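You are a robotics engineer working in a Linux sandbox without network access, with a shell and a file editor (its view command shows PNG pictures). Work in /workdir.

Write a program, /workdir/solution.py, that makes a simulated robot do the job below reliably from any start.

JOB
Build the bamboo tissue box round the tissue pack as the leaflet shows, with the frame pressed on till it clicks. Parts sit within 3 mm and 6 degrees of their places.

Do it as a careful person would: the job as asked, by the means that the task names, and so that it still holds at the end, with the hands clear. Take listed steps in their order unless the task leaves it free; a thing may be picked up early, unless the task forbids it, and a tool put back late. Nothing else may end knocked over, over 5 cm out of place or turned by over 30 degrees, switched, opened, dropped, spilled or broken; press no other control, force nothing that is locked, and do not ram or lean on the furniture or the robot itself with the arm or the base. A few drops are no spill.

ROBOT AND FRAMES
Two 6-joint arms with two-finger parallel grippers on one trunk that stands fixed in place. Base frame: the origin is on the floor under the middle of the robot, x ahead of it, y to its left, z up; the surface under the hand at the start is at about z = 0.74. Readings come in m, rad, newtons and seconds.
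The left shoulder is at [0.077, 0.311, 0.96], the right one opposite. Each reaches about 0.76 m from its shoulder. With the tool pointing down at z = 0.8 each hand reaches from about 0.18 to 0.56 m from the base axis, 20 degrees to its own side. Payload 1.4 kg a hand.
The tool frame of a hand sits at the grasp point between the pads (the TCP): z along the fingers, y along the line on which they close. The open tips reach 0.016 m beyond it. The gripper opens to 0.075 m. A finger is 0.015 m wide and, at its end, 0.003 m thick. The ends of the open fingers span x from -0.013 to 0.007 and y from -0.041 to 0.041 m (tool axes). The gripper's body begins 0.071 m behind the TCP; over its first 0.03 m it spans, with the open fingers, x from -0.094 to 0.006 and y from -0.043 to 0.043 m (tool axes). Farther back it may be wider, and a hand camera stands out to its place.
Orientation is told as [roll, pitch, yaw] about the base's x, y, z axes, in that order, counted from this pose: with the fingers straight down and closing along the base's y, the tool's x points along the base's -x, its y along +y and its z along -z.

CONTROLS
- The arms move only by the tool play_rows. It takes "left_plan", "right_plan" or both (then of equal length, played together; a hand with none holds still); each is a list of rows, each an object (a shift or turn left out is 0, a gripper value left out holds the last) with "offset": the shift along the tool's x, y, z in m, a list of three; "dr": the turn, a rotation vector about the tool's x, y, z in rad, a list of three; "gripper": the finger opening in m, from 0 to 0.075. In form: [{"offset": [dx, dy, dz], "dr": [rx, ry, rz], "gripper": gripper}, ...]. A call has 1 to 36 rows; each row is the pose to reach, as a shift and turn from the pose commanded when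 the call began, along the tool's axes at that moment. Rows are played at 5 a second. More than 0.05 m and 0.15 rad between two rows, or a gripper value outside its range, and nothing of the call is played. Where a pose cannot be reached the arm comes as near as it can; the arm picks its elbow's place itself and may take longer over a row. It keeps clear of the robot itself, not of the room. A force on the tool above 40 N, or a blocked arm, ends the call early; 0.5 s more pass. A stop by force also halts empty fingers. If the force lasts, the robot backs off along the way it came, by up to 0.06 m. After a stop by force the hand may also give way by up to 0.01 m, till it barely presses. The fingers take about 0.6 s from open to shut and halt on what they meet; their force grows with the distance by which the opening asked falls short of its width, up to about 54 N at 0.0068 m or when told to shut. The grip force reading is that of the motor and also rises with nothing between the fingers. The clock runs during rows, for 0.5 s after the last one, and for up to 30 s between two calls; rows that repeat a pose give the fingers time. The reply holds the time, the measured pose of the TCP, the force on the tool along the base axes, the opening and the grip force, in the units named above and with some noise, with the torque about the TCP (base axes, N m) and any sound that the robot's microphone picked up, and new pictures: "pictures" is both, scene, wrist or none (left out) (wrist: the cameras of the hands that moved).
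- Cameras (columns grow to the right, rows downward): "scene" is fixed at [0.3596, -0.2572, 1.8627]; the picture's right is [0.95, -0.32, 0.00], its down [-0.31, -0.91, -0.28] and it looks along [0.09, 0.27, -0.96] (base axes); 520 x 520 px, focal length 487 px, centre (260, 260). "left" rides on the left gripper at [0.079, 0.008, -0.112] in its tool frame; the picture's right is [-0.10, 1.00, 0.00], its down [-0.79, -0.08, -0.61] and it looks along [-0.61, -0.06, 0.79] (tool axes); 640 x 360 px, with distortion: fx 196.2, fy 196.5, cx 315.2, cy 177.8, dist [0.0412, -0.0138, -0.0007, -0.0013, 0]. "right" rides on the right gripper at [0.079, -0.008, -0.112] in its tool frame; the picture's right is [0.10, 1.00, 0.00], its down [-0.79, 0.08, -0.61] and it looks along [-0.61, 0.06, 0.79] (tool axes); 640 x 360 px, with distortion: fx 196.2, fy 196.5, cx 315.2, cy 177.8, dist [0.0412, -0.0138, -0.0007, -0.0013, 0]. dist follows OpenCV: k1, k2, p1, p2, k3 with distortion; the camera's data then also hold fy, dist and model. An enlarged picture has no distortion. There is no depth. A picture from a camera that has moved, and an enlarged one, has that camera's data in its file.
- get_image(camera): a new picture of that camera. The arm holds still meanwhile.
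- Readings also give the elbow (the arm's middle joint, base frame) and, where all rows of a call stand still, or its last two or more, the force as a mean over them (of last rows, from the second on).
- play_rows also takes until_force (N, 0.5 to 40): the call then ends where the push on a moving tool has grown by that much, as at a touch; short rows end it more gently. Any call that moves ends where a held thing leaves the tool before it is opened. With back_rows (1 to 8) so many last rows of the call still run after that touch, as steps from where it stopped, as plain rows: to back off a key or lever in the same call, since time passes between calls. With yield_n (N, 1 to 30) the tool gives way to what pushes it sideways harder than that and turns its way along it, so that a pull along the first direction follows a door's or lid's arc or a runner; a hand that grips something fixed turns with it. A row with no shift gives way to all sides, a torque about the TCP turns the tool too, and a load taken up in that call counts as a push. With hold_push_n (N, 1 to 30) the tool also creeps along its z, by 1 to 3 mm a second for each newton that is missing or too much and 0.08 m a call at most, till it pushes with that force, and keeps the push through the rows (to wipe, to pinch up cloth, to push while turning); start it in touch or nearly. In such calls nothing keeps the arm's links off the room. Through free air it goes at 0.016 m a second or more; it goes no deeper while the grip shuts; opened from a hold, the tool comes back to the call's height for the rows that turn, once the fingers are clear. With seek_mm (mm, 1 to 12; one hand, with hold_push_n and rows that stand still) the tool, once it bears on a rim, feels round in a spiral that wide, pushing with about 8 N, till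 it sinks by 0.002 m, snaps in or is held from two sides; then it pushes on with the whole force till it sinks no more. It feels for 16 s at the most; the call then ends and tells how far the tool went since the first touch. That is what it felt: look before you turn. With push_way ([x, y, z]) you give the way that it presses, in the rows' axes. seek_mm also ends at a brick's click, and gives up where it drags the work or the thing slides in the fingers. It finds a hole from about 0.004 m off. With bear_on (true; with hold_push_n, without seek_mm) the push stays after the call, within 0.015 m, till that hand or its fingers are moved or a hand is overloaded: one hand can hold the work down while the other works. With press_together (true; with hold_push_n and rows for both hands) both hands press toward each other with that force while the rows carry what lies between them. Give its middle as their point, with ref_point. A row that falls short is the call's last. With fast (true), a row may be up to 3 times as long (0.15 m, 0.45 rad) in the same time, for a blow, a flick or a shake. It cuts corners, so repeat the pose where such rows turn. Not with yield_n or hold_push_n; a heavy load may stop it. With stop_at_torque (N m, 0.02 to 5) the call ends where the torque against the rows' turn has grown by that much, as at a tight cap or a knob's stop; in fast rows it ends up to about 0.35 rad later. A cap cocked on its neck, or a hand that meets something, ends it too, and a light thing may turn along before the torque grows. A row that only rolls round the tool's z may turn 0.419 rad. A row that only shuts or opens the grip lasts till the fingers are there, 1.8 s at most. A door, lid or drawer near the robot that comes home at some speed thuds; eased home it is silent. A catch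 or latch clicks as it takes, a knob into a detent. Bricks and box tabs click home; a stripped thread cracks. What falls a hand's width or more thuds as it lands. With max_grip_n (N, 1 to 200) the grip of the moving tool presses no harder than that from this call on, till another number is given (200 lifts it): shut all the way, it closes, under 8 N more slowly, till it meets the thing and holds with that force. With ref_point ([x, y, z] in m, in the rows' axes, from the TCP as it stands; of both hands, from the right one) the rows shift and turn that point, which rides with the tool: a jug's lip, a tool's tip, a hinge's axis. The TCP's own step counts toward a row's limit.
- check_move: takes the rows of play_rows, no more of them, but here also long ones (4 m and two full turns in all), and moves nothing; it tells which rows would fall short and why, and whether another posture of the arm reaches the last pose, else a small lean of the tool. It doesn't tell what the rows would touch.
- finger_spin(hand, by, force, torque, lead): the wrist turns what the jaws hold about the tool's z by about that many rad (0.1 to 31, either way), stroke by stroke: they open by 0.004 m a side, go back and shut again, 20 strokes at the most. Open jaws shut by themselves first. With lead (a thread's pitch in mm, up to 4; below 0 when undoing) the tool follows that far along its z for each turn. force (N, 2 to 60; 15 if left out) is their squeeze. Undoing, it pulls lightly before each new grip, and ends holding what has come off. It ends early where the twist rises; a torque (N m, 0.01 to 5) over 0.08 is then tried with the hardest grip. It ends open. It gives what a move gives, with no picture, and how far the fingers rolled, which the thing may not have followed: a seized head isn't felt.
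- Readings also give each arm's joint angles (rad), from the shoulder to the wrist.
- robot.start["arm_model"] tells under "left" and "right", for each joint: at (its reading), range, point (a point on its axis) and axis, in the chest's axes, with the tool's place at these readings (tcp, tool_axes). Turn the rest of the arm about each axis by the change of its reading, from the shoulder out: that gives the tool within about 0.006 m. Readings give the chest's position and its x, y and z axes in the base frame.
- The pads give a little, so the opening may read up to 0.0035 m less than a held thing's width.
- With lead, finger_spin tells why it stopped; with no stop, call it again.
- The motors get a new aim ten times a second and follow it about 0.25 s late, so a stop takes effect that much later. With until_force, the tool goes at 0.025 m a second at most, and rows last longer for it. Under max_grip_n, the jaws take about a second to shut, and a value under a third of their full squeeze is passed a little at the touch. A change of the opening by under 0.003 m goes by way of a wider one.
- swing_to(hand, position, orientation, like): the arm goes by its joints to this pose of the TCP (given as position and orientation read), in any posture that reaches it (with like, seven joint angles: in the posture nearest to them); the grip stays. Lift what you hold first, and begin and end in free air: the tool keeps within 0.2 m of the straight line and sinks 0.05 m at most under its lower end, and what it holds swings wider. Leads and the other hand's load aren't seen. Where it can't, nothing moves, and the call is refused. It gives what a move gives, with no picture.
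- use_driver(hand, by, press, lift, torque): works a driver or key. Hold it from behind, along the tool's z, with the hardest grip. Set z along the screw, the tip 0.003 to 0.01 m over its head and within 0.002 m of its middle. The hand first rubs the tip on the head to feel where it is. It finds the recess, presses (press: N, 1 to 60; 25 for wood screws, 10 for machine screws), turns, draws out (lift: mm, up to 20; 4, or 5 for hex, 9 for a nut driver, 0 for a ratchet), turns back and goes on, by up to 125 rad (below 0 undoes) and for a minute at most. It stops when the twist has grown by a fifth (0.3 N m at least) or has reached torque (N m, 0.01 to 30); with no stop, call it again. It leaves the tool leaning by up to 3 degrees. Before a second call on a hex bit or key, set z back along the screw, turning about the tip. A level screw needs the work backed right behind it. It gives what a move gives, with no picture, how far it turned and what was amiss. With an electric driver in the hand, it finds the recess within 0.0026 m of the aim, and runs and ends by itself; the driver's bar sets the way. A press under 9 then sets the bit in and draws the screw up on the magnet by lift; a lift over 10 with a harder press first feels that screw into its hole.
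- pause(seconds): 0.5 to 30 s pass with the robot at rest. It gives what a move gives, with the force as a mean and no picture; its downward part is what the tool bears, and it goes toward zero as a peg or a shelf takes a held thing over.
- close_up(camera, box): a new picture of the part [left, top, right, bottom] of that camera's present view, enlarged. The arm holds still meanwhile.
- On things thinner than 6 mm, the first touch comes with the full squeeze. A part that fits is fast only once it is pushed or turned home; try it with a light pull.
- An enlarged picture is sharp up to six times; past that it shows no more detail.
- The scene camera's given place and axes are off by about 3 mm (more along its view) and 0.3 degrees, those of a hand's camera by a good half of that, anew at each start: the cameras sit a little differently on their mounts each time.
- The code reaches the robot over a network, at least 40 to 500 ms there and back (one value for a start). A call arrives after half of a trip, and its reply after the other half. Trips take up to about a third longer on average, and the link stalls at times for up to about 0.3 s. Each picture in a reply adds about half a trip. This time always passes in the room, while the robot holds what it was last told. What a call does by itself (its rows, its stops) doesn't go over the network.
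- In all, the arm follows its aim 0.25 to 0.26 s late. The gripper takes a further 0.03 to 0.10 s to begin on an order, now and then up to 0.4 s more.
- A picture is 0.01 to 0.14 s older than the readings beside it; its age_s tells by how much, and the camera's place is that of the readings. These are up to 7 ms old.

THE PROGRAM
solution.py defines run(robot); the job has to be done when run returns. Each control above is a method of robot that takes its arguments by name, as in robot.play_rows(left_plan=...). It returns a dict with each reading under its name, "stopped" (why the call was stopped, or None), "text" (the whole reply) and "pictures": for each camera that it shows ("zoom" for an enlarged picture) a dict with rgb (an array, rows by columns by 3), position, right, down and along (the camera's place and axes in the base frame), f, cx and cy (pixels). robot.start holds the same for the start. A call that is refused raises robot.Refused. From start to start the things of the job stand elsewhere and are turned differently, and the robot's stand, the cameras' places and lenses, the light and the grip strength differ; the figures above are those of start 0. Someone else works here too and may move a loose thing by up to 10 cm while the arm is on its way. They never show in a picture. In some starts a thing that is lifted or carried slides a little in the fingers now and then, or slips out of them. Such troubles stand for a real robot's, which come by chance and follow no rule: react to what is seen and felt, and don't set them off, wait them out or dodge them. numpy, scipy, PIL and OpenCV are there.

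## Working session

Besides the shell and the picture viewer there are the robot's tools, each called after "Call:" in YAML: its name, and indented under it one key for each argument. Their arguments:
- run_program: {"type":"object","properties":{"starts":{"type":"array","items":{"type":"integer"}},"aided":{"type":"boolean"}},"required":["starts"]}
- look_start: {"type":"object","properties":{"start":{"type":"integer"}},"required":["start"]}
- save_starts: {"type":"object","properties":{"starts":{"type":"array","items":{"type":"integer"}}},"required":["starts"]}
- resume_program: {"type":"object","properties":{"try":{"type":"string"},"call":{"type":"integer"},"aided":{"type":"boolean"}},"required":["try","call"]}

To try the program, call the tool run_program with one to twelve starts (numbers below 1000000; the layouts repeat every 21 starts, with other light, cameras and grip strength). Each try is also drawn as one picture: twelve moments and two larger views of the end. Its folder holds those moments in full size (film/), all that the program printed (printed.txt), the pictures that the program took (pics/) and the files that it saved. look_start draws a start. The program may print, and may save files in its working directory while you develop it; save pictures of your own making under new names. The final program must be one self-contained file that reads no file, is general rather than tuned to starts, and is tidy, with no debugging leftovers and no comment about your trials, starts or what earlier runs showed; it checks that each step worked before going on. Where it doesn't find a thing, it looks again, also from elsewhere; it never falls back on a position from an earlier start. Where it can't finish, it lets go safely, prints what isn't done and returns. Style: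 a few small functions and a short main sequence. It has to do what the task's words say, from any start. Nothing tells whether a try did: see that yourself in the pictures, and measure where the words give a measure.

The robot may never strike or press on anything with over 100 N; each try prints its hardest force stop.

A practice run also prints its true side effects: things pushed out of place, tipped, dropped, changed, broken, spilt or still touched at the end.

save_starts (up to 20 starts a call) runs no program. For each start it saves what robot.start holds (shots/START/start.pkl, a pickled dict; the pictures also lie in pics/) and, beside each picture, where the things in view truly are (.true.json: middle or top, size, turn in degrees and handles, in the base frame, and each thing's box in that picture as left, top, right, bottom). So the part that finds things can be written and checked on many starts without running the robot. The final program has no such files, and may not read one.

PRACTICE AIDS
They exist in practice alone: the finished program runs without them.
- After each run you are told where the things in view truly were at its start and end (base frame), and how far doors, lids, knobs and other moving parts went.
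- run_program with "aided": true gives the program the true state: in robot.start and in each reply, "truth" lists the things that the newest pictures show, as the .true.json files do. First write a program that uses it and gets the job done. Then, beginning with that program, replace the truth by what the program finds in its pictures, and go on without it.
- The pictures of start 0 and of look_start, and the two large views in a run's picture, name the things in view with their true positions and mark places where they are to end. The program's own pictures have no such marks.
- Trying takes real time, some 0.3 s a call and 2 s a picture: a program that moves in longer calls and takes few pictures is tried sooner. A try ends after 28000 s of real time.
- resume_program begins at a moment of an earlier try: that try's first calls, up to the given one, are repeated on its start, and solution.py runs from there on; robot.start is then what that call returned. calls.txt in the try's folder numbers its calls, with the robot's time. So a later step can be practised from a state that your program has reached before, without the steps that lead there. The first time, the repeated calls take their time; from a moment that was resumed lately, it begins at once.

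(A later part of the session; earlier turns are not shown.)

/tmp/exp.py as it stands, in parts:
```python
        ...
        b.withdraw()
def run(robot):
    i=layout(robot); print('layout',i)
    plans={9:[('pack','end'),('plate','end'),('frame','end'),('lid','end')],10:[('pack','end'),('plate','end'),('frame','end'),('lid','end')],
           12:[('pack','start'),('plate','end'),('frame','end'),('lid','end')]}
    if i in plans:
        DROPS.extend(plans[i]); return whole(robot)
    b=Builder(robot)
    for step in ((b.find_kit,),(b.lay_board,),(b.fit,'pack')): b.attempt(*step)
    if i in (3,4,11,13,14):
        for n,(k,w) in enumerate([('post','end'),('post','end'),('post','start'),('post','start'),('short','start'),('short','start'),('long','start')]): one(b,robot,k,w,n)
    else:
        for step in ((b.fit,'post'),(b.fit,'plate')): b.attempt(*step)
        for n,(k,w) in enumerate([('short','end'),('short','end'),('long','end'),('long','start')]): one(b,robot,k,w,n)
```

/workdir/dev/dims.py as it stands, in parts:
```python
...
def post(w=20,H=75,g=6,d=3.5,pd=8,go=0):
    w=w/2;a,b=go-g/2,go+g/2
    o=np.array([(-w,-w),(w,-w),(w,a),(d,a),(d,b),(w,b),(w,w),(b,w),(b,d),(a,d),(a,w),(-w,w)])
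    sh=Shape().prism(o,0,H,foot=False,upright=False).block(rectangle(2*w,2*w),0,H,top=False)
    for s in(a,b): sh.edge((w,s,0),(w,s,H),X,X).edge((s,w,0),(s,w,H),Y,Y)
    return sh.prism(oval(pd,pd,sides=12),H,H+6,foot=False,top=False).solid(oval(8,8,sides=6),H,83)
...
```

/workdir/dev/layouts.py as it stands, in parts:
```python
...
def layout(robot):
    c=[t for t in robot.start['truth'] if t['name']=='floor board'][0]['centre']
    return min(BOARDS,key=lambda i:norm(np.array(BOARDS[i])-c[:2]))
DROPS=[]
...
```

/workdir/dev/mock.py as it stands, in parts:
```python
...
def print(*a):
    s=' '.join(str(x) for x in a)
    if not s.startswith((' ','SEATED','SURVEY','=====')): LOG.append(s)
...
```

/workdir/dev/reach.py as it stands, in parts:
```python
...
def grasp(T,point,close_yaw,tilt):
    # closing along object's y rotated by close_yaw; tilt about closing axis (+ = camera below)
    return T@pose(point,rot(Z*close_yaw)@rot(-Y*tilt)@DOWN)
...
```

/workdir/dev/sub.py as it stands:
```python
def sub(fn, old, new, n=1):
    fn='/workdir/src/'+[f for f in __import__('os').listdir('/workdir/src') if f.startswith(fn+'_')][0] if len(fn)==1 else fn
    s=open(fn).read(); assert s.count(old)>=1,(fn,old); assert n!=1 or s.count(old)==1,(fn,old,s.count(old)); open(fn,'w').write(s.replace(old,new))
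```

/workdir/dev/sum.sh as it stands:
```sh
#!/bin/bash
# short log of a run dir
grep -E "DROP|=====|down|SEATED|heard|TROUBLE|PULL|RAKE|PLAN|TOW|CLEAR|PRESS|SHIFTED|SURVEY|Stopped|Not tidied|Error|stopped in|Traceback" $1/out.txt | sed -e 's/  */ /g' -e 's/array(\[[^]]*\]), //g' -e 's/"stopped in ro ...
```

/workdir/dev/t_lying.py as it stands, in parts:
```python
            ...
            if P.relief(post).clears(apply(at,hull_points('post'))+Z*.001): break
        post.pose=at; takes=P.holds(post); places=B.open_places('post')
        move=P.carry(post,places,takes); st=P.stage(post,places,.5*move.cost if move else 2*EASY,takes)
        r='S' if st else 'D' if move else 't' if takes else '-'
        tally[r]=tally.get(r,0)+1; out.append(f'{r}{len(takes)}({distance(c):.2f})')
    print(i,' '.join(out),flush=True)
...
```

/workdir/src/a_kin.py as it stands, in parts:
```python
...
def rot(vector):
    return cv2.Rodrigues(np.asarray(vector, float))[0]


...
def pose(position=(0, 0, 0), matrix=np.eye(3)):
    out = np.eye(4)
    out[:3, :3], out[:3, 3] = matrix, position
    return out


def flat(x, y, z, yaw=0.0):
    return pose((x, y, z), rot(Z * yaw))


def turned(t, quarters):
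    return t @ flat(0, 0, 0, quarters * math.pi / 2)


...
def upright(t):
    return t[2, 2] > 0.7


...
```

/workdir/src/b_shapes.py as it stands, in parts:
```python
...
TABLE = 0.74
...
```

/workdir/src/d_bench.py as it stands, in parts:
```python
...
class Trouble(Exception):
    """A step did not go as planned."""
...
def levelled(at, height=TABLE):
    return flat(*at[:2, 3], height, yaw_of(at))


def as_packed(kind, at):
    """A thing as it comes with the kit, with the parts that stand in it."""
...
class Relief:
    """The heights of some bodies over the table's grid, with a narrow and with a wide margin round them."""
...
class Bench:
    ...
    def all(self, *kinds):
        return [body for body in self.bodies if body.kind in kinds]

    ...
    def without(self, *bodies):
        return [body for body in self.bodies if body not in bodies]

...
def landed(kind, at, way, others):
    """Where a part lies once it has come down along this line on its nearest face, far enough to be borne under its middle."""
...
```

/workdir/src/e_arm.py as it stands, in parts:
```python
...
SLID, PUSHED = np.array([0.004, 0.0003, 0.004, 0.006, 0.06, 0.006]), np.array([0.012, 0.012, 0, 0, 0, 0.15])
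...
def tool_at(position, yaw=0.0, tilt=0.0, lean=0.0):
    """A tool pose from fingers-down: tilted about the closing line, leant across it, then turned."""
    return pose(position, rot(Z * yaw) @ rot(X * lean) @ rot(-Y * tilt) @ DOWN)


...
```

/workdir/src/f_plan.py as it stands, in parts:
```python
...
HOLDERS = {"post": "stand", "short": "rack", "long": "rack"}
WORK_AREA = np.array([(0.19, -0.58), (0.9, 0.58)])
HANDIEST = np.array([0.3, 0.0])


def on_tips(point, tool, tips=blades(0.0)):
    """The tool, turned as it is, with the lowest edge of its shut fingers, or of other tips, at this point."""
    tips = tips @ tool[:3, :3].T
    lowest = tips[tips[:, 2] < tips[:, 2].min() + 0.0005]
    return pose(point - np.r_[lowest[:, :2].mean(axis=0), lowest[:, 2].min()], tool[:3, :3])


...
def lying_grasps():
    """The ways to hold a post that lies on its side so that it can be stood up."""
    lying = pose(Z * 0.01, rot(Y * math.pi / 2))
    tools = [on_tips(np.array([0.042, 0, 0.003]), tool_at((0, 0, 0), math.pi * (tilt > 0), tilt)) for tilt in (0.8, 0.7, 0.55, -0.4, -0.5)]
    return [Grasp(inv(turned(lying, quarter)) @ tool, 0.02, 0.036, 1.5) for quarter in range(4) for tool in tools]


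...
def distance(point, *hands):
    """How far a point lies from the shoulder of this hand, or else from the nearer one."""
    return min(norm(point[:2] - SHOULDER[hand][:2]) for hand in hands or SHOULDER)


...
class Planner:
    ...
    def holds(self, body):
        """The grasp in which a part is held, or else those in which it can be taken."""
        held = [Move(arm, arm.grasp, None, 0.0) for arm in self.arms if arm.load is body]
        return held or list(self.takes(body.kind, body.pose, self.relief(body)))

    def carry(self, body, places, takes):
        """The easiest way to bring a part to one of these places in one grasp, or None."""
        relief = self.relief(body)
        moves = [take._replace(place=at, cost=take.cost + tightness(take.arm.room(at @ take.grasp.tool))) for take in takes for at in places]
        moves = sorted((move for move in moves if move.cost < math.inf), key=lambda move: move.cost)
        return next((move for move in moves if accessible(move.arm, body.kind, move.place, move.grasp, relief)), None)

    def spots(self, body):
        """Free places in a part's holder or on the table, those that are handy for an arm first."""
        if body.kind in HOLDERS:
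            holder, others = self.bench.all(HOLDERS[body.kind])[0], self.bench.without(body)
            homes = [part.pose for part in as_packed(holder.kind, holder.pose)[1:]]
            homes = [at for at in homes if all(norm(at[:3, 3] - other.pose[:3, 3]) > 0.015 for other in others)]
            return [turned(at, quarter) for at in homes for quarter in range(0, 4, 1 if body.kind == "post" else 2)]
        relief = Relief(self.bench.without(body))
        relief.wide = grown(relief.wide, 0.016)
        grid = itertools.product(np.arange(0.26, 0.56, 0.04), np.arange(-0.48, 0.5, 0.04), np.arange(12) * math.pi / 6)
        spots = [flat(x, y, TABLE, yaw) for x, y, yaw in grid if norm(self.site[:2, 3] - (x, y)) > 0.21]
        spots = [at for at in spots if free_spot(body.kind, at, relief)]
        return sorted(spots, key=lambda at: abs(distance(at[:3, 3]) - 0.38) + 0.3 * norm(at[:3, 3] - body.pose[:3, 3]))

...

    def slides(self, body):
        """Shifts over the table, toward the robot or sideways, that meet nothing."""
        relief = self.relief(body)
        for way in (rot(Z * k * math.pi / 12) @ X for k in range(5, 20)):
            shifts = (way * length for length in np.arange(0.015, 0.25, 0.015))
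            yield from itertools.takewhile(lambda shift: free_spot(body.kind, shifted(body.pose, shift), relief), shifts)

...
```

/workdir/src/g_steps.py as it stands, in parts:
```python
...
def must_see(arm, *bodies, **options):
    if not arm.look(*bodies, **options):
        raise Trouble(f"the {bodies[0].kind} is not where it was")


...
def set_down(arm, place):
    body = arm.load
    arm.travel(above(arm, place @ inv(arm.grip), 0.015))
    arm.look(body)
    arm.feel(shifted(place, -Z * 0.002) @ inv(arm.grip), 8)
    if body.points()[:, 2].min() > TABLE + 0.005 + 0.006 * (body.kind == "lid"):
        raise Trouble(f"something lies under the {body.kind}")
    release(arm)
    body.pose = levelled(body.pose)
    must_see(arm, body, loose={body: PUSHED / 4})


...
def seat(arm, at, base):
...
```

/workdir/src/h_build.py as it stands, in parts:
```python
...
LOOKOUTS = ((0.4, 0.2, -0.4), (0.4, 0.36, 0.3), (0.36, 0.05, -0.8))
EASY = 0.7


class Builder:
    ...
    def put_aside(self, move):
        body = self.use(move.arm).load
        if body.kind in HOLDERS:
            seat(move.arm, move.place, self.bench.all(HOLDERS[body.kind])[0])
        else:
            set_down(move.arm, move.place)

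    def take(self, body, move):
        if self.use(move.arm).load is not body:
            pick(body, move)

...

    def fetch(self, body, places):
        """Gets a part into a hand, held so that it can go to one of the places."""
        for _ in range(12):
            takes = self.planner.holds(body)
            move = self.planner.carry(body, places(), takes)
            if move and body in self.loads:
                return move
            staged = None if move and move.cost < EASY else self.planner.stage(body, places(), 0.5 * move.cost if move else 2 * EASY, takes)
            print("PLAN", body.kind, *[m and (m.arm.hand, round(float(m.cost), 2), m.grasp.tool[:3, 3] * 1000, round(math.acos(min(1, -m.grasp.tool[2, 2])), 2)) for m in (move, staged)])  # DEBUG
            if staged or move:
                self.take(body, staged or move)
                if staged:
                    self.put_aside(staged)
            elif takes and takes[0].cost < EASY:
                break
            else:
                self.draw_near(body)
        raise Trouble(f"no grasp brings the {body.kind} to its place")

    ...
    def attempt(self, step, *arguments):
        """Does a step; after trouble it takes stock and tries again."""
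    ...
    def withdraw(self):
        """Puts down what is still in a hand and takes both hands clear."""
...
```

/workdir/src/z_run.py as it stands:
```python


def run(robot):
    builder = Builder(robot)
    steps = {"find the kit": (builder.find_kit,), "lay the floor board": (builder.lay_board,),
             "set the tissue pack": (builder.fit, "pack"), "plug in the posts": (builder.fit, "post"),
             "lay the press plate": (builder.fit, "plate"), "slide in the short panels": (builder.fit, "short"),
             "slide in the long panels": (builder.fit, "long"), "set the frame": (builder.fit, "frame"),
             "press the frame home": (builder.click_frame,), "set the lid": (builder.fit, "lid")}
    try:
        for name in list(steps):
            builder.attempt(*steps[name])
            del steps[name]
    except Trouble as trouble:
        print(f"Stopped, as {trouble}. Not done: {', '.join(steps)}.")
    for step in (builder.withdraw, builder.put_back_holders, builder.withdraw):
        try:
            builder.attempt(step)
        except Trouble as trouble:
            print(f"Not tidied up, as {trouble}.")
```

```bash
cd /workdir; cat > /tmp/ed.py <<'EOF'
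exec(open('dev/sub.py').read())
sub('f', '''    """The ways to hold a post that lies on its side so that it can be stood up."""
    lying = pose(Z * 0.01, rot(Y * math.pi / 2))
    tools = [on_tips(np.array([0.042, 0, 0.003]), tool_at((0, 0, 0), math.pi * (tilt > 0), tilt)) for tilt in (0.8, 0.7, 0.55, -0.4, -0.5)]
''', '''    """The ways to hold a post that lies on its side; those that slant toward its peg can stand it up."""
    lying, turns = pose(Z * 0.01, rot(Y * math.pi / 2)), itertools.product((0, math.pi), (0.8, 0.7, 0.55, 0.3, 0, -0.4, -0.5))
    tools = [on_tips(np.array([0.042, 0, 0.003]), tool_at((0, 0, 0), yaw, tilt)) for yaw, tilt in turns]
''')
sub('f', '''0.02, 0.036, 1.5) for''', '''0.02, 0.036, 0.5) for''')
sub('f', '''        """Free places in a part's holder or on the table, those that are handy for an arm first."""
        if body.kind in HOLDERS:
            holder, others = self.bench.all(HOLDERS[body.kind])[0], self.bench.without(body)
            homes = [part.pose for part in as_packed(holder.kind, holder.pose)[1:]]
            homes = [at for at in homes if all(norm(at[:3, 3] - other.pose[:3, 3]) > 0.015 for other in others)]
            return [turned(at, quarter) for at in homes for quarter in range(0, 4, 1 if body.kind == "post" else 2)]
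        relief = Relief(self.bench.without(body))
''', '''        """Free places in a part's holder, or on the table if it has none."""
        if body.kind not in HOLDERS:
            return self.table_spots(body)
        holder, others = self.bench.all(HOLDERS[body.kind])[0], self.bench.without(body)
        homes = [part.pose for part in as_packed(holder.kind, holder.pose)[1:]]
        homes = [at for at in homes if all(norm(at[:3, 3] - other.pose[:3, 3]) > 0.015 for other in others)]
        return [turned(at, quarter) for at in homes for quarter in range(0, 4, 1 if body.kind == "post" else 2)]

    def table_spots(self, body):
        """Free places on the table for a part with the same face down, those that are handy for an arm first."""
        relief, attitude = Relief(self.bench.without(body)), inv(levelled(body.pose)) @ landed(body.kind, body.pose, Z, [])
''')
sub('f', '''        spots = [flat(x, y, TABLE, yaw) for''', '''        spots = [flat(x, y, TABLE, yaw) @ attitude for''')
sub('f', '''    def slides(self, body):''', '''    def stand_up(self, post):
        """A move that brings a lying post into its stand, else one that lays it where it can be stood up; or None."""
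        takes, holes, relief = self.holds(post), self.spots(post), self.relief(post)
        turns = filter(None, (self.carry(post, [spot], takes) for spot in self.table_spots(post)[:400]))
        turns = (move for move in turns if self.carry(post, holes, list(self.takes("post", move.place, relief))[2:]))
        return self.carry(post, holes, takes) or next(turns, None)

    def slides(self, body):''')
sub('g', '''    body.pose = levelled(body.pose)
    must_see(arm, body, loose={body: PUSHED / 4})
''', '''    body.pose, body.fallen = landed(body.kind, body.pose, Z, []), body.kind in HOLDERS
    if not body.fallen:
        must_see(arm, body, loose={body: PUSHED / 4})
''')
sub('h', '''        if body.kind in HOLDERS:
            seat(''', '''        if body.kind in HOLDERS and upright(move.place):
            seat(''')
sub('h', '''        for _ in range(12):
            takes = self.planner.holds(body)
''', '''        for _ in range(12):
            if not upright(body.pose):
                self.stand_up(body)
                continue
            takes = self.planner.holds(body)
''')
sub('h', '''    def fetch(self, body, places):''', '''    def stand_up(self, body):
        move = self.planner.stand_up(body) if body.kind == "post" else None
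        if move is None:
            raise Trouble(f"the {body.kind} has fallen over and cannot be set up")
        print("STANDUP", move.arm.hand, round(float(move.cost), 2), upright(move.place), round(float((body.pose @ move.grasp.tool)[2, 2]), 2))  # DEBUG
        self.take(body, move)
        self.put_aside(move)

    def fetch(self, body, places):''')
EOF
python3 /tmp/ed.py && python3 - <<'EOF'
s=open('/workdir/dev/t_lying.py').read()
a=s.index("        post.pose=at; takes"); b=s.index("        tally[r]")
s=s[:a]+"""        post.pose=at; takes=P.holds(post); t=time.time(); move=P.stand_up(post)
        r='S' if move and upright(move.place) else 'T' if move else 't' if takes else '-'
"""+s[b:].replace("({distance(c):.2f})","({distance(at[:3,3]):.2f},{time.time()-t:.0f}s)")
open('/workdir/dev/t_lying.py','w').write(s)
EOF
export OMP_NUM_THREADS=1 OPENBLAS_NUM_THREADS=1
(timeout 550 python3 dev/t_lying.py 1 0 1 2 3 4 5 6 7 8 9 > /tmp/a.txt 2>&1 & timeout 550 python3 dev/t_lying.py 2 10 11 12 13 14 15 16 17 18 19 > /tmp/b.txt 2>&1; wait); cat /tmp/a.txt /tmp/b.txt
```

```text
0 T9(0.33,1s) S2(0.32,0s) S12(0.30,0s) T3(0.46,1s) S8(0.41,0s) T5(0.23,1s)
1 T8(0.29,1s) T5(0.44,1s) T3(0.50,1s) T10(0.26,0s) T5(0.29,0s) S4(0.22,0s)
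2 T9(0.40,0s) T2(0.51,0s) T7(0.39,0s) S9(0.54,0s) T7(0.36,0s) S5(0.50,0s)
3 T14(0.30,1s) T9(0.35,0s) T1(0.24,1s) T13(0.38,1s) T4(0.24,0s) T5(0.29,0s)
4 T5(0.37,0s) S7(0.37,0s) S13(0.42,0s) T8(0.45,0s) T7(0.42,0s) T3(0.37,0s)
5 T9(0.26,0s) T5(0.29,1s) S8(0.24,0s) T6(0.24,1s) -0(0.21,2s) S12(0.28,0s)
6 S9(0.44,0s) T10(0.30,1s) T7(0.26,1s) -0(0.35,2s) -0(0.33,2s) T6(0.44,1s)
7 T4(0.28,1s) S6(0.38,0s) S11(0.31,0s) S8(0.36,0s) T3(0.32,1s) S10(0.27,0s)
8 T9(0.50,0s) T5(0.31,0s) -0(0.38,2s) T8(0.30,0s) -0(0.56,2s) S8(0.36,0s)
9 T7(0.38,3s) T5(0.38,1s) T7(0.42,1s) T6(0.33,1s) T13(0.44,1s) T6(0.25,1s)
{'T': 39, 'S': 16, '-': 5}
10 S6(0.37,0s) S9(0.26,0s) T4(0.26,0s) S10(0.48,0s) S2(0.12,0s) T2(0.28,0s)
11 T5(0.37,0s) S18(0.27,0s) T5(0.44,0s) T5(0.36,0s) S5(0.27,0s) S12(0.29,0s)
12 S7(0.50,0s) S13(0.39,0s) S15(0.32,0s) -0(0.31,2s) S5(0.46,0s) S11(0.49,0s)
13 T1(0.42,0s) -0(0.35,2s) T3(0.38,0s) T8(0.34,1s) S13(0.28,0s) S6(0.25,0s)
14 T5(0.35,0s) S15(0.29,0s) T5(0.38,1s) T8(0.42,0s) T5(0.36,0s) T8(0.31,1s)
15 S12(0.38,0s) T5(0.44,0s) S12(0.41,0s) S10(0.37,0s) S7(0.39,0s) T5(0.34,0s)
16 T1(0.53,0s) T5(0.45,1s) S11(0.30,0s) T5(0.32,0s) S7(0.33,0s) T5(0.30,0s)
17 -0(0.38,2s) S10(0.43,0s) T4(0.34,1s) S4(0.34,0s) T5(0.32,1s) S6(0.48,0s)
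18 S11(0.28,0s) S5(0.48,0s) S10(0.34,0s) S10(0.37,0s) T4(0.31,0s) S9(0.41,0s)
19 T5(0.33,0s) T6(0.38,0s) T4(0.32,0s) S4(0.36,0s) S4(0.35,0s) T7(0.35,0s)
{'S': 31, 'T': 26, '-': 3}
```

```bash
cd /workdir; cat > /tmp/ed.py <<'EOF'
exec(open('dev/sub.py').read())
sub('f', '''        turns = (move for move in turns if self.carry(post, holes, list(self.takes("post", move.place, relief))[2:]))
''', '''        turns = (move for move in turns if self.carry(post, holes, [t for t in self.takes("post", move.place, relief) if t.cost < EASY]))
''')
sub('f', 'HANDIEST = np.array([0.3, 0.0])\n', 'HANDIEST = np.array([0.3, 0.0])\nEASY = 0.7\n')
sub('h', 'EASY = 0.7\n', '')
EOF
python3 /tmp/ed.py; cat > dev/e15.py <<'EOF'
def run(robot):
    i=layout(robot); print('layout',i); b=Builder(robot)
    S,E='start','end'
    if i in (3,4,11,13,14,6,18):
        DROPS.extend([('post',S),('post',E),('post',S if i%2 else E),('frame',E),('lid',E)])
        kinds=('pack','post','frame','click','lid')
    else:
        DROPS.extend([('board',S if i%2 else E),('pack',E),('post',S),('plate',E),('short',S if i%2 else E),('long',E if i%2 else S),('frame',S if i%2 else E)])
        kinds=('pack','post','plate','short','long','frame','click')
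    for step in [(b.find_kit,),(b.lay_board,)]+[(b.click_frame,) if k=='click' else (b.fit,k) for k in kinds]+[(b.withdraw,)]:
        try: b.attempt(*step)
        except Trouble as e:
            print('Stopped',step[1:],e); builtins.print('Stopped',step[1:],e)
            if step[1:] not in (('short',),('long',)): b.withdraw(); return
            while DROPS and DROPS[0][0]==step[1]: DROPS.pop(0)
            b.withdraw()
            for x in b.bench.all(step[1]):
                if not x.base: b.bench.bodies.remove(x)
EOF
sed -i 's/PRESS|/PRESS|STANDUP|HOME|anywhere|/' dev/sum.sh
export OMP_NUM_THREADS=1 OPENBLAS_NUM_THREADS=1; python3 dev/mock.py 0 3 7 | cut -c1-600
sed 's/^def run(robot)/def whole(robot)/' src/z_run.py | cat - dev/layouts.py dev/e15.py > /tmp/exp.py; ./build.sh /tmp/exp.py
```

```text
## 0 robot 763s cpu 83s: pack-- | PULL left [-99.   0.   0.] 1.02 | pack (L1.03, 0.8) (L0.9, 0.95) | RAKE lid- | RAKE lid- | RAKE lid- | RAKE lid- | lid-- | PULL right [-47.    -81.406   0.   ] 0.92 | lid (R1.67, 0.8) (R1.67, 0.8)
## 3 robot 768s cpu 43s: pack-- | PULL left [-94.   0.   0.] 0.75 | RAKE lid (0.6) | long (R0.5, 0.7)- | long-- | TOW right [-58.  16.   0.   0.   0.   0.] | TOW back right [ 58. -16.   0.   0.   0.   0.]
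## 7 robot 892s cpu 163s: pack-- | PULL right [-90.797 -24.329   0.   ] 0.75 | pack (R0.61, 0.4)- | RAKE lid (0.92) | plate-- | PULL left [-90.797 -24.329   0.   ] 0.8 | plate-- | PULL left [-88.   0.   0.] 0.55 | plate (L0.63, 0.2)- | long-- | TOW right [-45.   0.   0.   0.   0.   0.] | frame-- | PULL right [-90.797 -24.329   0.   ] 0.8 | frame (R0.69, 0.7)- | lid-- | PULL left [-99.   0.   0.] 0.8 | TOW back right [45. -0.  0.  0.  0.  0.]
```

Call:
run_program:
  starts: [25,32,34,35,45,48,39,30,31,33,26,40]
  aided: true

```text
start 25: the program ran to its end; ended at 1829 s after 782 calls; force stops 0; side effects: none; picture: runs/025_start25/film.png
truly, at the start (base frame, m): floor board middle [0.432, 0.122, 0.751], turned -53.0 degrees; grooved post middle [0.524, 0.434, 0.794], turned -84.0 degrees; grooved post middle [0.53, 0.38, 0.794], turned 6.0 degrees; grooved post middle [0.536, 0.325, 0.794], turned 6.0 degrees; grooved post middle [0.542, 0.27, 0.794], turned 96.0 degrees; short panel middle [0.558, -0.085, 0.783], turned -115.0 degrees; short panel middle [0.596, -0.103, 0.783], turned -115.0 degrees; long panel middle [0.634, -0.121, 0.783], turned -115.0 degrees; long panel middle [0.672, -0.139, 0.783], turned -115.0 degrees; tissue pack middle [0.394, 0.316, 0.765], turned -4.0 degrees; press plate middle [0.71, 0.482, 0.745], turned 139.0 degrees; slotted lid middle [0.631, 0.074, 0.747], turned -107.0 degrees; box frame middle [0.504, -0.316, 0.746], turned -98.0 degrees; post stand middle [0.533, 0.352, 0.749], turned -84.0 degrees
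truly, at the end (base frame, m): floor board middle [0.305, 0.002, 0.751], turned 45.0 degrees; grooved post middle [0.295, -0.078, 0.792], turned -135.0 degrees; grooved post middle [0.225, -0.009, 0.792], turned 136.0 degrees; grooved post middle [0.315, 0.082, 0.792], turned 45.0 degrees; short panel middle [0.558, -0.085, 0.783], turned -115.0 degrees; short panel middle [0.596, -0.103, 0.783], turned -115.0 degrees; long panel middle [0.634, -0.121, 0.783], turned -115.0 degrees; long panel middle [0.672, -0.139, 0.783], turned -115.0 degrees; tissue pack middle [0.305, 0.003, 0.781], turned 46.0 degrees; press plate middle [0.71, 0.482, 0.745], turned 139.0 degrees; slotted lid middle [0.303, 0.001, 0.847], turned -136.0 degrees; box frame middle [0.305, 0.002, 0.837], turned -135.0 degrees
Stopped ('lid',) the lid is not where it was

start 32: the program ran to its end; ended at 1011 s after 437 calls; force stops 0; side effects: none; picture: runs/025_start32/film.png
truly, at the start (base frame, m): floor board middle [0.372, 0.042, 0.751], turned 107.0 degrees; grooved post middle [0.398, 0.44, 0.794], turned -95.0 degrees; grooved post middle [0.393, 0.385, 0.794], turned -5.0 degrees; grooved post middle [0.388, 0.33, 0.794], turned -5.0 degrees; grooved post middle [0.384, 0.275, 0.794], turned 85.0 degrees; short panel middle [0.501, -0.084, 0.783], turned -85.0 degrees; short panel middle [0.543, -0.08, 0.783], turned -85.0 degrees; long panel middle [0.584, -0.076, 0.783], turned -85.0 degrees; long panel middle [0.626, -0.073, 0.783], turned -85.0 degrees; tissue pack middle [0.527, 0.404, 0.765], turned -11.0 degrees; press plate middle [0.686, 0.436, 0.745], turned 125.0 degrees; slotted lid middle [0.557, 0.188, 0.747], turned -13.0 degrees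; box frame middle [0.607, -0.268, 0.746], turned -162.0 degrees; post stand middle [0.391, 0.357, 0.749], turned -95.0 degrees
truly, at the end (base frame, m): floor board middle [0.301, -0.003, 0.751], turned 44.0 degrees; grooved post middle [0.221, -0.013, 0.792], turned 135.0 degrees; grooved post middle [0.312, 0.077, 0.792], turned 43.0 degrees; grooved post middle [0.381, 0.006, 0.792], turned -46.0 degrees; grooved post middle [0.29, -0.083, 0.792], turned -136.0 degrees; short panel middle [0.501, -0.084, 0.783], turned -85.0 degrees; short panel middle [0.543, -0.08, 0.783], turned -85.0 degrees; long panel middle [0.584, -0.076, 0.783], turned -85.0 degrees; long panel middle [0.626, -0.073, 0.783], turned -85.0 degrees; tissue pack middle [0.301, -0.004, 0.781], turned 45.0 degrees; press plate middle [0.686, 0.436, 0.745], turned 125.0 degrees; slotted lid middle [0.301, -0.002, 0.844], turned 44.0 degrees; box frame middle [0.301, -0.003, 0.837], turned -136.0 degrees

start 34: the program ran to its end; ended at 504 s after 140 calls; force stops 0; side effects: none; picture: runs/025_start34/film.png
truly, at the start (base frame, m): floor board middle [0.468, -0.092, 0.751], turned 14.0 degrees; grooved post middle [0.456, 0.193, 0.794], turned -58.0 degrees; grooved post middle [0.485, 0.146, 0.794], turned 32.0 degrees; grooved post middle [0.514, 0.099, 0.794], turned 32.0 degrees; grooved post middle [0.542, 0.052, 0.794], turned 122.0 degrees; short panel middle [0.435, -0.258, 0.783], turned -87.0 degrees; short panel middle [0.477, -0.255, 0.783], turned -87.0 degrees; long panel middle [0.519, -0.253, 0.783], turned -87.0 degrees; long panel middle [0.561, -0.251, 0.783], turned -87.0 degrees; tissue pack middle [0.383, 0.368, 0.765], turned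 2.0 degrees; press plate middle [0.724, 0.08, 0.745], turned -92.0 degrees; slotted lid middle [0.71, 0.363, 0.747], turned -59.0 degrees; box frame middle [0.57, -0.418, 0.746], turned -15.0 degrees; panel rack middle [0.498, -0.254, 0.75], turned -87.0 degrees
truly, at the end (base frame, m): floor board middle [0.308, -0.004, 0.751], turned 45.0 degrees; grooved post middle [0.457, 0.193, 0.794], turned -59.0 degrees; grooved post middle [0.485, 0.146, 0.794], turned 32.0 degrees; grooved post middle [0.514, 0.099, 0.794], turned 32.0 degrees; grooved post middle [0.542, 0.052, 0.794], turned 122.0 degrees; short panel middle [0.435, -0.258, 0.783], turned -87.0 degrees; short panel middle [0.477, -0.255, 0.783], turned -87.0 degrees; long panel middle [0.519, -0.253, 0.783], turned -87.0 degrees; long panel middle [0.561, -0.251, 0.783], turned -87.0 degrees; tissue pack middle [0.306, -0.005, 0.781], turned 45.0 degrees; press plate middle [0.724, 0.08, 0.745], turned -92.0 degrees; slotted lid middle [0.71, 0.363, 0.747], turned -59.0 degrees; box frame middle [0.57, -0.418, 0.746], turned -15.0 degrees
Stopped ('post',) the post is not where it was

start 35: the program ran to its end; ended at 819 s after 276 calls; force stops 0; side effects: none; picture: runs/025_start35/film.png
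truly, at the start (base frame, m): floor board middle [0.385, -0.03, 0.751], turned 101.0 degrees; grooved post middle [0.465, 0.427, 0.794], turned -90.0 degrees; grooved post middle [0.465, 0.372, 0.794], turned 0.0 degrees; grooved post middle [0.465, 0.317, 0.794], turned 0.0 degrees; grooved post middle [0.465, 0.262, 0.794], turned 90.0 degrees; short panel middle [0.537, -0.106, 0.783], turned -60.0 degrees; short panel middle [0.574, -0.085, 0.783], turned -60.0 degrees; long panel middle [0.61, -0.064, 0.783], turned -60.0 degrees; long panel middle [0.647, -0.043, 0.783], turned -60.0 degrees; tissue pack middle [0.422, 0.159, 0.765], turned 140.0 degrees; press plate middle [0.546, 0.309, 0.745], turned 88.0 degrees; slotted lid middle [0.649, 0.379, 0.747], turned -88.0 degrees; box frame middle [0.549, -0.305, 0.746], turned 20.0 degrees; post stand middle [0.465, 0.345, 0.749], turned -90.0 degrees; panel rack middle [0.592, -0.074, 0.75], turned -60.0 degrees
truly, at the end (base frame, m): floor board middle [0.292, 0.004, 0.751], turned 45.0 degrees; grooved post middle [0.465, 0.402, 0.793], turned -90.0 degrees; grooved post middle [0.465, 0.365, 0.796], turned 0.0 degrees; grooved post middle [0.465, 0.317, 0.794], turned 0.0 degrees; grooved post middle [0.465, 0.262, 0.794], turned 90.0 degrees; short panel middle [0.537, -0.106, 0.783], turned -60.0 degrees; short panel middle [0.574, -0.085, 0.783], turned -60.0 degrees; long panel middle [0.61, -0.064, 0.783], turned -60.0 degrees; long panel middle [0.647, -0.043, 0.783], turned -60.0 degrees; tissue pack middle [0.292, 0.005, 0.781], turned 45.0 degrees; press plate middle [0.546, 0.309, 0.745], turned 88.0 degrees; slotted lid middle [0.649, 0.379, 0.747], turned -88.0 degrees; box frame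 middle [0.549, -0.305, 0.746], turned 20.0 degrees
Stopped ('post',) the post is not where it was

start 45: the program ran to its end; ended at 640 s after 214 calls; force stops 0; side effects: none; picture: runs/025_start45/film.png
truly, at the start (base frame, m): floor board middle [0.401, 0.035, 0.751], turned 2.0 degrees; grooved post middle [0.443, 0.337, 0.794], turned -124.0 degrees; grooved post middle [0.413, 0.291, 0.794], turned -34.0 degrees; grooved post middle [0.382, 0.245, 0.794], turned -34.0 degrees; grooved post middle [0.352, 0.199, 0.794], turned 56.0 degrees; short panel middle [0.476, -0.187, 0.783], turned -98.0 degrees; short panel middle [0.517, -0.193, 0.783], turned -98.0 degrees; long panel middle [0.559, -0.199, 0.783], turned -98.0 degrees; long panel middle [0.6, -0.205, 0.783], turned -98.0 degrees; tissue pack middle [0.615, 0.457, 0.765], turned 98.0 degrees; press plate middle [0.586, 0.324, 0.745], turned 4.0 degrees; slotted lid middle [0.694, 0.028, 0.747], turned -40.0 degrees; box frame middle [0.527, -0.429, 0.746], turned 5.0 degrees; post stand middle [0.397, 0.268, 0.749], turned -124.0 degrees; panel rack middle [0.538, -0.196, 0.75], turned -98.0 degrees
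truly, at the end (base frame, m): floor board middle [0.305, 0.005, 0.751], turned 45.0 degrees; grooved post middle [0.443, 0.337, 0.794], turned -124.0 degrees; grooved post middle [0.413, 0.291, 0.794], turned -34.0 degrees; grooved post middle [0.382, 0.245, 0.794], turned -34.0 degrees; grooved post middle [0.254, -0.038, 0.766], turned -141.0 degrees; short panel middle [0.476, -0.187, 0.783], turned -98.0 degrees; short panel middle [0.517, -0.193, 0.783], turned -98.0 degrees; long panel middle [0.559, -0.199, 0.783], turned -98.0 degrees; long panel middle [0.6, -0.205, 0.783], turned -98.0 degrees; tissue pack middle [0.306, 0.006, 0.781], turned -134.0 degrees; press plate middle [0.586, 0.324, 0.745], turned 4.0 degrees; slotted lid middle [0.623, 0.049, 0.747], turned -36.0 degrees; box frame middle [0.527, -0.429, 0.746], turned 5.0 degrees
Stopped ('post',) the post has fallen over and cannot be set up

start 48: the program ran to its end; ended at 871 s after 387 calls; force stops 0; side effects: none; picture: runs/025_start48/film.png
truly, at the start (base frame, m): floor board middle [0.368, -0.034, 0.751], turned -152.0 degrees; grooved post middle [0.444, 0.27, 0.794], turned -103.0 degrees; grooved post middle [0.431, 0.217, 0.794], turned -13.0 degrees; grooved post middle [0.419, 0.163, 0.794], turned -13.0 degrees; grooved post middle [0.406, 0.11, 0.794], turned 77.0 degrees; short panel middle [0.412, -0.275, 0.783], turned -76.0 degrees; short panel middle [0.453, -0.265, 0.783], turned -76.0 degrees; long panel middle [0.493, -0.255, 0.783], turned -76.0 degrees; long panel middle [0.534, -0.245, 0.783], turned -76.0 degrees; tissue pack middle [0.645, 0.097, 0.765], turned 43.0 degrees; press plate middle [0.604, 0.245, 0.745], turned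 -12.0 degrees; slotted lid middle [0.623, -0.041, 0.747], turned -22.0 degrees; box frame middle [0.423, -0.499, 0.746], turned -74.0 degrees; panel rack middle [0.473, -0.26, 0.75], turned -76.0 degrees; post stand middle [0.425, 0.19, 0.749], turned -103.0 degrees
truly, at the end (base frame, m): floor board middle [0.31, 0.004, 0.751], turned -135.0 degrees; grooved post middle [0.444, 0.271, 0.794], turned -104.0 degrees; grooved post middle [0.321, 0.083, 0.792], turned 46.0 degrees; grooved post middle [0.39, 0.014, 0.792], turned -45.0 degrees; grooved post middle [0.3, -0.076, 0.792], turned -135.0 degrees; short panel middle [0.412, -0.275, 0.783], turned -76.0 degrees; short panel middle [0.453, -0.265, 0.783], turned -76.0 degrees; long panel middle [0.493, -0.255, 0.783], turned -76.0 degrees; long panel middle [0.534, -0.245, 0.783], turned -76.0 degrees; tissue pack middle [0.31, 0.003, 0.781], turned 45.0 degrees; press plate middle [0.604, 0.245, 0.745], turned -12.0 degrees; slotted lid middle [0.623, -0.041, 0.747], turned -22.0 degrees; box frame middle [0.423, -0.499, 0.746], turned -74.0 degrees
Stopped ('post',) the post slipped out

start 39: the program ran to its end; ended at 742 s after 316 calls; force stops 0; side effects: none; picture: runs/025_start39/film.png
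truly, at the start (base frame, m): floor board middle [0.46, 0.102, 0.751], turned 74.0 degrees; grooved post middle [0.496, 0.41, 0.794], turned -87.0 degrees; grooved post middle [0.499, 0.355, 0.794], turned 3.0 degrees; grooved post middle [0.502, 0.3, 0.794], turned 3.0 degrees; grooved post middle [0.506, 0.245, 0.794], turned 93.0 degrees; short panel middle [0.452, -0.095, 0.783], turned -90.0 degrees; short panel middle [0.494, -0.095, 0.783], turned -90.0 degrees; long panel middle [0.536, -0.095, 0.783], turned -90.0 degrees; long panel middle [0.578, -0.095, 0.783], turned -90.0 degrees; tissue pack middle [0.683, 0.307, 0.765], turned -19.0 degrees; press plate middle [0.609, 0.494, 0.745], turned 78.0 degrees; slotted lid middle [0.664, 0.147, 0.747], turned 69.0 degrees; box frame middle [0.582, -0.296, 0.746], turned 143.0 degrees; post stand middle [0.501, 0.327, 0.749], turned -87.0 degrees; panel rack middle [0.515, -0.095, 0.75], turned -90.0 degrees
truly, at the end (base frame, m): floor board middle [0.308, 0.006, 0.751], turned 45.0 degrees; grooved post middle [0.421, 0.169, 0.75], turned -11.0 degrees; grooved post middle [0.499, 0.355, 0.794], turned 3.0 degrees; grooved post middle [0.503, 0.3, 0.794], turned 3.0 degrees; grooved post middle [0.506, 0.245, 0.794], turned 93.0 degrees; short panel middle [0.452, -0.095, 0.783], turned -90.0 degrees; short panel middle [0.494, -0.095, 0.783], turned -90.0 degrees; long panel middle [0.536, -0.095, 0.783], turned -90.0 degrees; long panel middle [0.578, -0.095, 0.783], turned -90.0 degrees; tissue pack middle [0.308, 0.005, 0.781], turned 45.0 degrees; press plate middle [0.609, 0.494, 0.745], turned 78.0 degrees; slotted lid middle [0.664, 0.147, 0.747], turned 69.0 degrees; box frame middle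 [0.582, -0.296, 0.746], turned 143.0 degrees
Stopped ('post',) the post faces another way

start 30: the program ran to its end; ended at 1761 s after 749 calls; force stops 0; side effects: none; picture: runs/025_start30/film.png
truly, at the start (base frame, m): floor board middle [0.519, 0.055, 0.751], turned -9.0 degrees; grooved post middle [0.391, 0.372, 0.794], turned -108.0 degrees; grooved post middle [0.373, 0.32, 0.794], turned -18.0 degrees; grooved post middle [0.356, 0.268, 0.794], turned -18.0 degrees; grooved post middle [0.339, 0.215, 0.794], turned 72.0 degrees; short panel middle [0.469, -0.148, 0.783], turned -93.0 degrees; short panel middle [0.511, -0.15, 0.783], turned -93.0 degrees; long panel middle [0.553, -0.152, 0.783], turned -93.0 degrees; long panel middle [0.595, -0.155, 0.783], turned -93.0 degrees; tissue pack middle [0.704, 0.236, 0.765], turned -89.0 degrees; press plate middle [0.669, 0.443, 0.745], turned 174.0 degrees; slotted lid middle [0.566, 0.249, 0.747], turned 65.0 degrees; box frame middle [0.486, -0.352, 0.746], turned -141.0 degrees; post stand middle [0.365, 0.294, 0.749], turned -108.0 degrees
truly, at the end (base frame, m): floor board middle [0.3, -0.006, 0.751], turned -135.0 degrees; grooved post middle [0.22, -0.016, 0.792], turned 135.0 degrees; grooved post middle [0.311, 0.074, 0.793], turned 45.0 degrees; grooved post middle [0.38, 0.004, 0.792], turned -45.0 degrees; grooved post middle [0.289, -0.086, 0.792], turned -135.0 degrees; short panel middle [0.505, -0.15, 0.797], turned -93.0 degrees; short panel middle [0.513, -0.15, 0.783], turned -93.0 degrees; long panel middle [0.326, -0.031, 0.833], turned 18.0 degrees; long panel middle [0.594, -0.154, 0.783], turned -93.0 degrees; tissue pack middle [0.301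, -0.006, 0.781], turned 45.0 degrees; press plate middle [0.302, -0.007, 0.811], turned 45.0 degrees; slotted lid middle [0.566, 0.249, 0.747], turned 65.0 degrees; box frame middle [0.3, -0.006, 0.84], turned -135.0 degrees
Stopped ('short',) the short is not where it was
Stopped ('long',) the fingers did not close on the long

start 31: the program ran to its end; ended at 1748 s after 905 calls; force stops 0; side effects: none; picture: runs/025_start31/film.png
truly, at the start (base frame, m): floor board middle [0.36, 0.062, 0.751], turned -177.0 degrees; grooved post middle [0.37, 0.327, 0.794], turned -65.0 degrees; grooved post middle [0.393, 0.277, 0.794], turned 25.0 degrees; grooved post middle [0.416, 0.227, 0.794], turned 25.0 degrees; grooved post middle [0.439, 0.177, 0.794], turned 115.0 degrees; short panel middle [0.452, -0.095, 0.783], turned -90.0 degrees; short panel middle [0.494, -0.095, 0.783], turned -90.0 degrees; long panel middle [0.536, -0.095, 0.783], turned -90.0 degrees; long panel middle [0.578, -0.095, 0.783], turned -90.0 degrees; tissue pack middle [0.6, 0.29, 0.765], turned -84.0 degrees; press plate middle [0.643, 0.446, 0.745], turned 46.0 degrees; slotted lid middle [0.552, 0.065, 0.747], turned -105.0 degrees; box frame middle [0.486, -0.279, 0.746], turned 83.0 degrees; panel rack middle [0.515, -0.095, 0.75], turned -90.0 degrees; post stand middle [0.405, 0.252, 0.749], turned -65.0 degrees
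truly, at the end (base frame, m): floor board middle [0.298, 0.001, 0.751], turned -134.0 degrees; grooved post middle [0.333, -0.12, 0.75], turned -134.0 degrees; grooved post middle [0.379, 0.013, 0.792], turned -44.0 degrees; grooved post middle [0.308, 0.081, 0.792], turned 46.0 degrees; grooved post middle [0.219, -0.011, 0.792], turned 136.0 degrees; short panel middle [0.27, -0.063, 0.793], turned 135.0 degrees; short panel middle [0.344, 0.047, 0.793], turned 136.0 degrees; long panel middle [0.334, -0.033, 0.793], turned -134.0 degrees; long panel middle [0.263, 0.035, 0.793], turned -134.0 degrees; tissue pack middle [0.298, 0.0, 0.781], turned 45.0 degrees; press plate middle [0.303, -0.005, 0.811], turned -135.0 degrees; slotted lid middle [0.552, 0.065, 0.747], turned -105.0 degrees; box frame middle [0.374, 0.481, 0.746], turned 91.0 degrees
Stopped ('frame',) the frame does not go in

start 33: the program ran to its end; ended at 712 s after 354 calls; force stops 0; side effects: none; picture: runs/025_start33/film.png
truly, at the start (base frame, m): floor board middle [0.322, -0.024, 0.751], turned 163.0 degrees; grooved post middle [0.49, 0.313, 0.794], turned -75.0 degrees; grooved post middle [0.504, 0.26, 0.794], turned 15.0 degrees; grooved post middle [0.518, 0.206, 0.794], turned 15.0 degrees; grooved post middle [0.532, 0.153, 0.794], turned 105.0 degrees; short panel middle [0.488, -0.199, 0.783], turned -88.0 degrees; short panel middle [0.53, -0.197, 0.783], turned -88.0 degrees; long panel middle [0.572, -0.195, 0.783], turned -88.0 degrees; long panel middle [0.614, -0.194, 0.783], turned -88.0 degrees; tissue pack middle [0.665, 0.329, 0.765], turned 145.0 degrees; press plate middle [0.503, 0.452, 0.745], turned 81.0 degrees; slotted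 lid middle [0.621, 0.013, 0.747], turned -101.0 degrees; box frame middle [0.614, -0.364, 0.746], turned -84.0 degrees; post stand middle [0.511, 0.233, 0.749], turned -75.0 degrees
truly, at the end (base frame, m): floor board middle [0.303, -0.002, 0.751], turned -135.0 degrees; grooved post middle [0.292, -0.082, 0.792], turned -136.0 degrees; grooved post middle [0.383, 0.009, 0.792], turned -45.0 degrees; grooved post middle [0.314, 0.078, 0.792], turned 45.0 degrees; grooved post middle [0.224, -0.013, 0.792], turned 135.0 degrees; short panel middle [0.488, -0.199, 0.783], turned -88.0 degrees; short panel middle [0.53, -0.197, 0.783], turned -88.0 degrees; long panel middle [0.572, -0.195, 0.783], turned -88.0 degrees; long panel middle [0.614, -0.194, 0.783], turned -88.0 degrees; tissue pack middle [0.304, -0.002, 0.781], turned 45.0 degrees; press plate middle [0.303, -0.004, 0.811], turned 45.0 degrees; slotted lid middle [0.621, 0.013, 0.747], turned -101.0 degrees; box frame middle [0.614, -0.364, 0.746], turned -84.0 degrees
Stopped ('plate',) the plate has been moved

start 26: the program ran to its end; ended at 2133 s after 956 calls; force stops 0; side effects: kit pack was dropped, not set down; kit frame was dropped, not set down; kit floor was dropped, not set down; picture: runs/025_start26/film.png
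truly, at the start (base frame, m): floor board middle [0.478, 0.133, 0.751], turned -118.0 degrees; grooved post middle [0.356, 0.436, 0.794], turned -65.0 degrees; grooved post middle [0.379, 0.386, 0.794], turned 25.0 degrees; grooved post middle [0.403, 0.336, 0.794], turned 25.0 degrees; grooved post middle [0.426, 0.286, 0.794], turned 115.0 degrees; short panel middle [0.515, -0.116, 0.783], turned -81.0 degrees; short panel middle [0.556, -0.11, 0.783], turned -81.0 degrees; long panel middle [0.598, -0.103, 0.783], turned -81.0 degrees; long panel middle [0.639, -0.097, 0.783], turned -81.0 degrees; tissue pack middle [0.634, 0.312, 0.765], turned -115.0 degrees; press plate middle [0.527, 0.406, 0.745], turned -102.0 degrees; slotted lid middle [0.664, 0.164, 0.747], turned 84.0 degrees; box frame middle [0.546, -0.289, 0.746], turned 7.0 degrees; post stand middle [0.391, 0.361, 0.749], turned -65.0 degrees
truly, at the end (base frame, m): floor board middle [0.299, 0.005, 0.751], turned -135.0 degrees; grooved post middle [0.291, -0.079, 0.794], turned -135.0 degrees; grooved post middle [0.379, 0.015, 0.792], turned -44.0 degrees; grooved post middle [0.309, 0.085, 0.793], turned 45.0 degrees; grooved post middle [0.219, -0.006, 0.792], turned 135.0 degrees; short panel middle [0.382, -0.158, 0.742], turned -82.0 degrees; short panel middle [0.476, -0.132, 0.783], turned -82.0 degrees; long panel middle [0.319, -0.031, 0.796], turned -171.0 degrees; long panel middle [0.559, -0.12, 0.783], turned -82.0 degrees; tissue pack middle [0.298, 0.006, 0.781], turned -136.0 degrees; press plate middle [0.296, 0.008, 0.811], turned -139.0 degrees; slotted lid middle [0.664, 0.164, 0.747], turned 84.0 degrees; box frame middle [0.299, 0.005, 0.842], turned 45.0 degrees
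Stopped ('short',) the short is not where it was
Stopped ('long',) the long does not go in

start 40: the program ran to its end; ended at 1454 s after 728 calls; force stops 0; side effects: none; picture: runs/025_start40/film.png
truly, at the start (base frame, m): floor board middle [0.613, 0.123, 0.751], turned 107.0 degrees; grooved post middle [0.472, 0.428, 0.794], turned -87.0 degrees; grooved post middle [0.475, 0.373, 0.794], turned 3.0 degrees; grooved post middle [0.478, 0.318, 0.794], turned 3.0 degrees; grooved post middle [0.481, 0.263, 0.794], turned 93.0 degrees; short panel middle [0.47, -0.077, 0.783], turned -93.0 degrees; short panel middle [0.512, -0.08, 0.783], turned -93.0 degrees; long panel middle [0.554, -0.083, 0.783], turned -93.0 degrees; long panel middle [0.596, -0.085, 0.783], turned -93.0 degrees; tissue pack middle [0.455, 0.154, 0.765], turned -134.0 degrees; press plate middle [0.342, 0.486, 0.745], turned -37.0 degrees; slotted lid middle [0.631, 0.406, 0.747], turned 112.0 degrees; box frame middle [0.44, -0.299, 0.746], turned 38.0 degrees; post stand middle [0.477, 0.346, 0.749], turned -87.0 degrees; panel rack middle [0.533, -0.081, 0.75], turned -93.0 degrees
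truly, at the end (base frame, m): floor board middle [0.31, -0.002, 0.751], turned 45.0 degrees; grooved post middle [0.298, -0.083, 0.793], turned -135.0 degrees; grooved post middle [0.39, 0.009, 0.792], turned -45.0 degrees; grooved post middle [0.321, 0.078, 0.792], turned 45.0 degrees; grooved post middle [0.229, -0.013, 0.793], turned 134.0 degrees; short panel middle [0.263, -0.048, 0.793], turned -46.0 degrees; short panel middle [0.355, 0.044, 0.793], turned -45.0 degrees; long panel middle [0.34, -0.051, 0.79], turned -28.0 degrees; long panel middle [0.409, -0.109, 0.783], turned -93.0 degrees; tissue pack middle [0.308, -0.002, 0.781], turned -135.0 degrees; press plate middle [0.302, 0.004, 0.811], turned 40.0 degrees; slotted lid middle [0.631, 0.406, 0.747], turned 112.0 degrees; box frame middle [0.43, -0.279, 0.746], turned 0.0 degrees
Stopped ('long',) the board is not where it was
Stopped ('frame',) the board is not where it was
```

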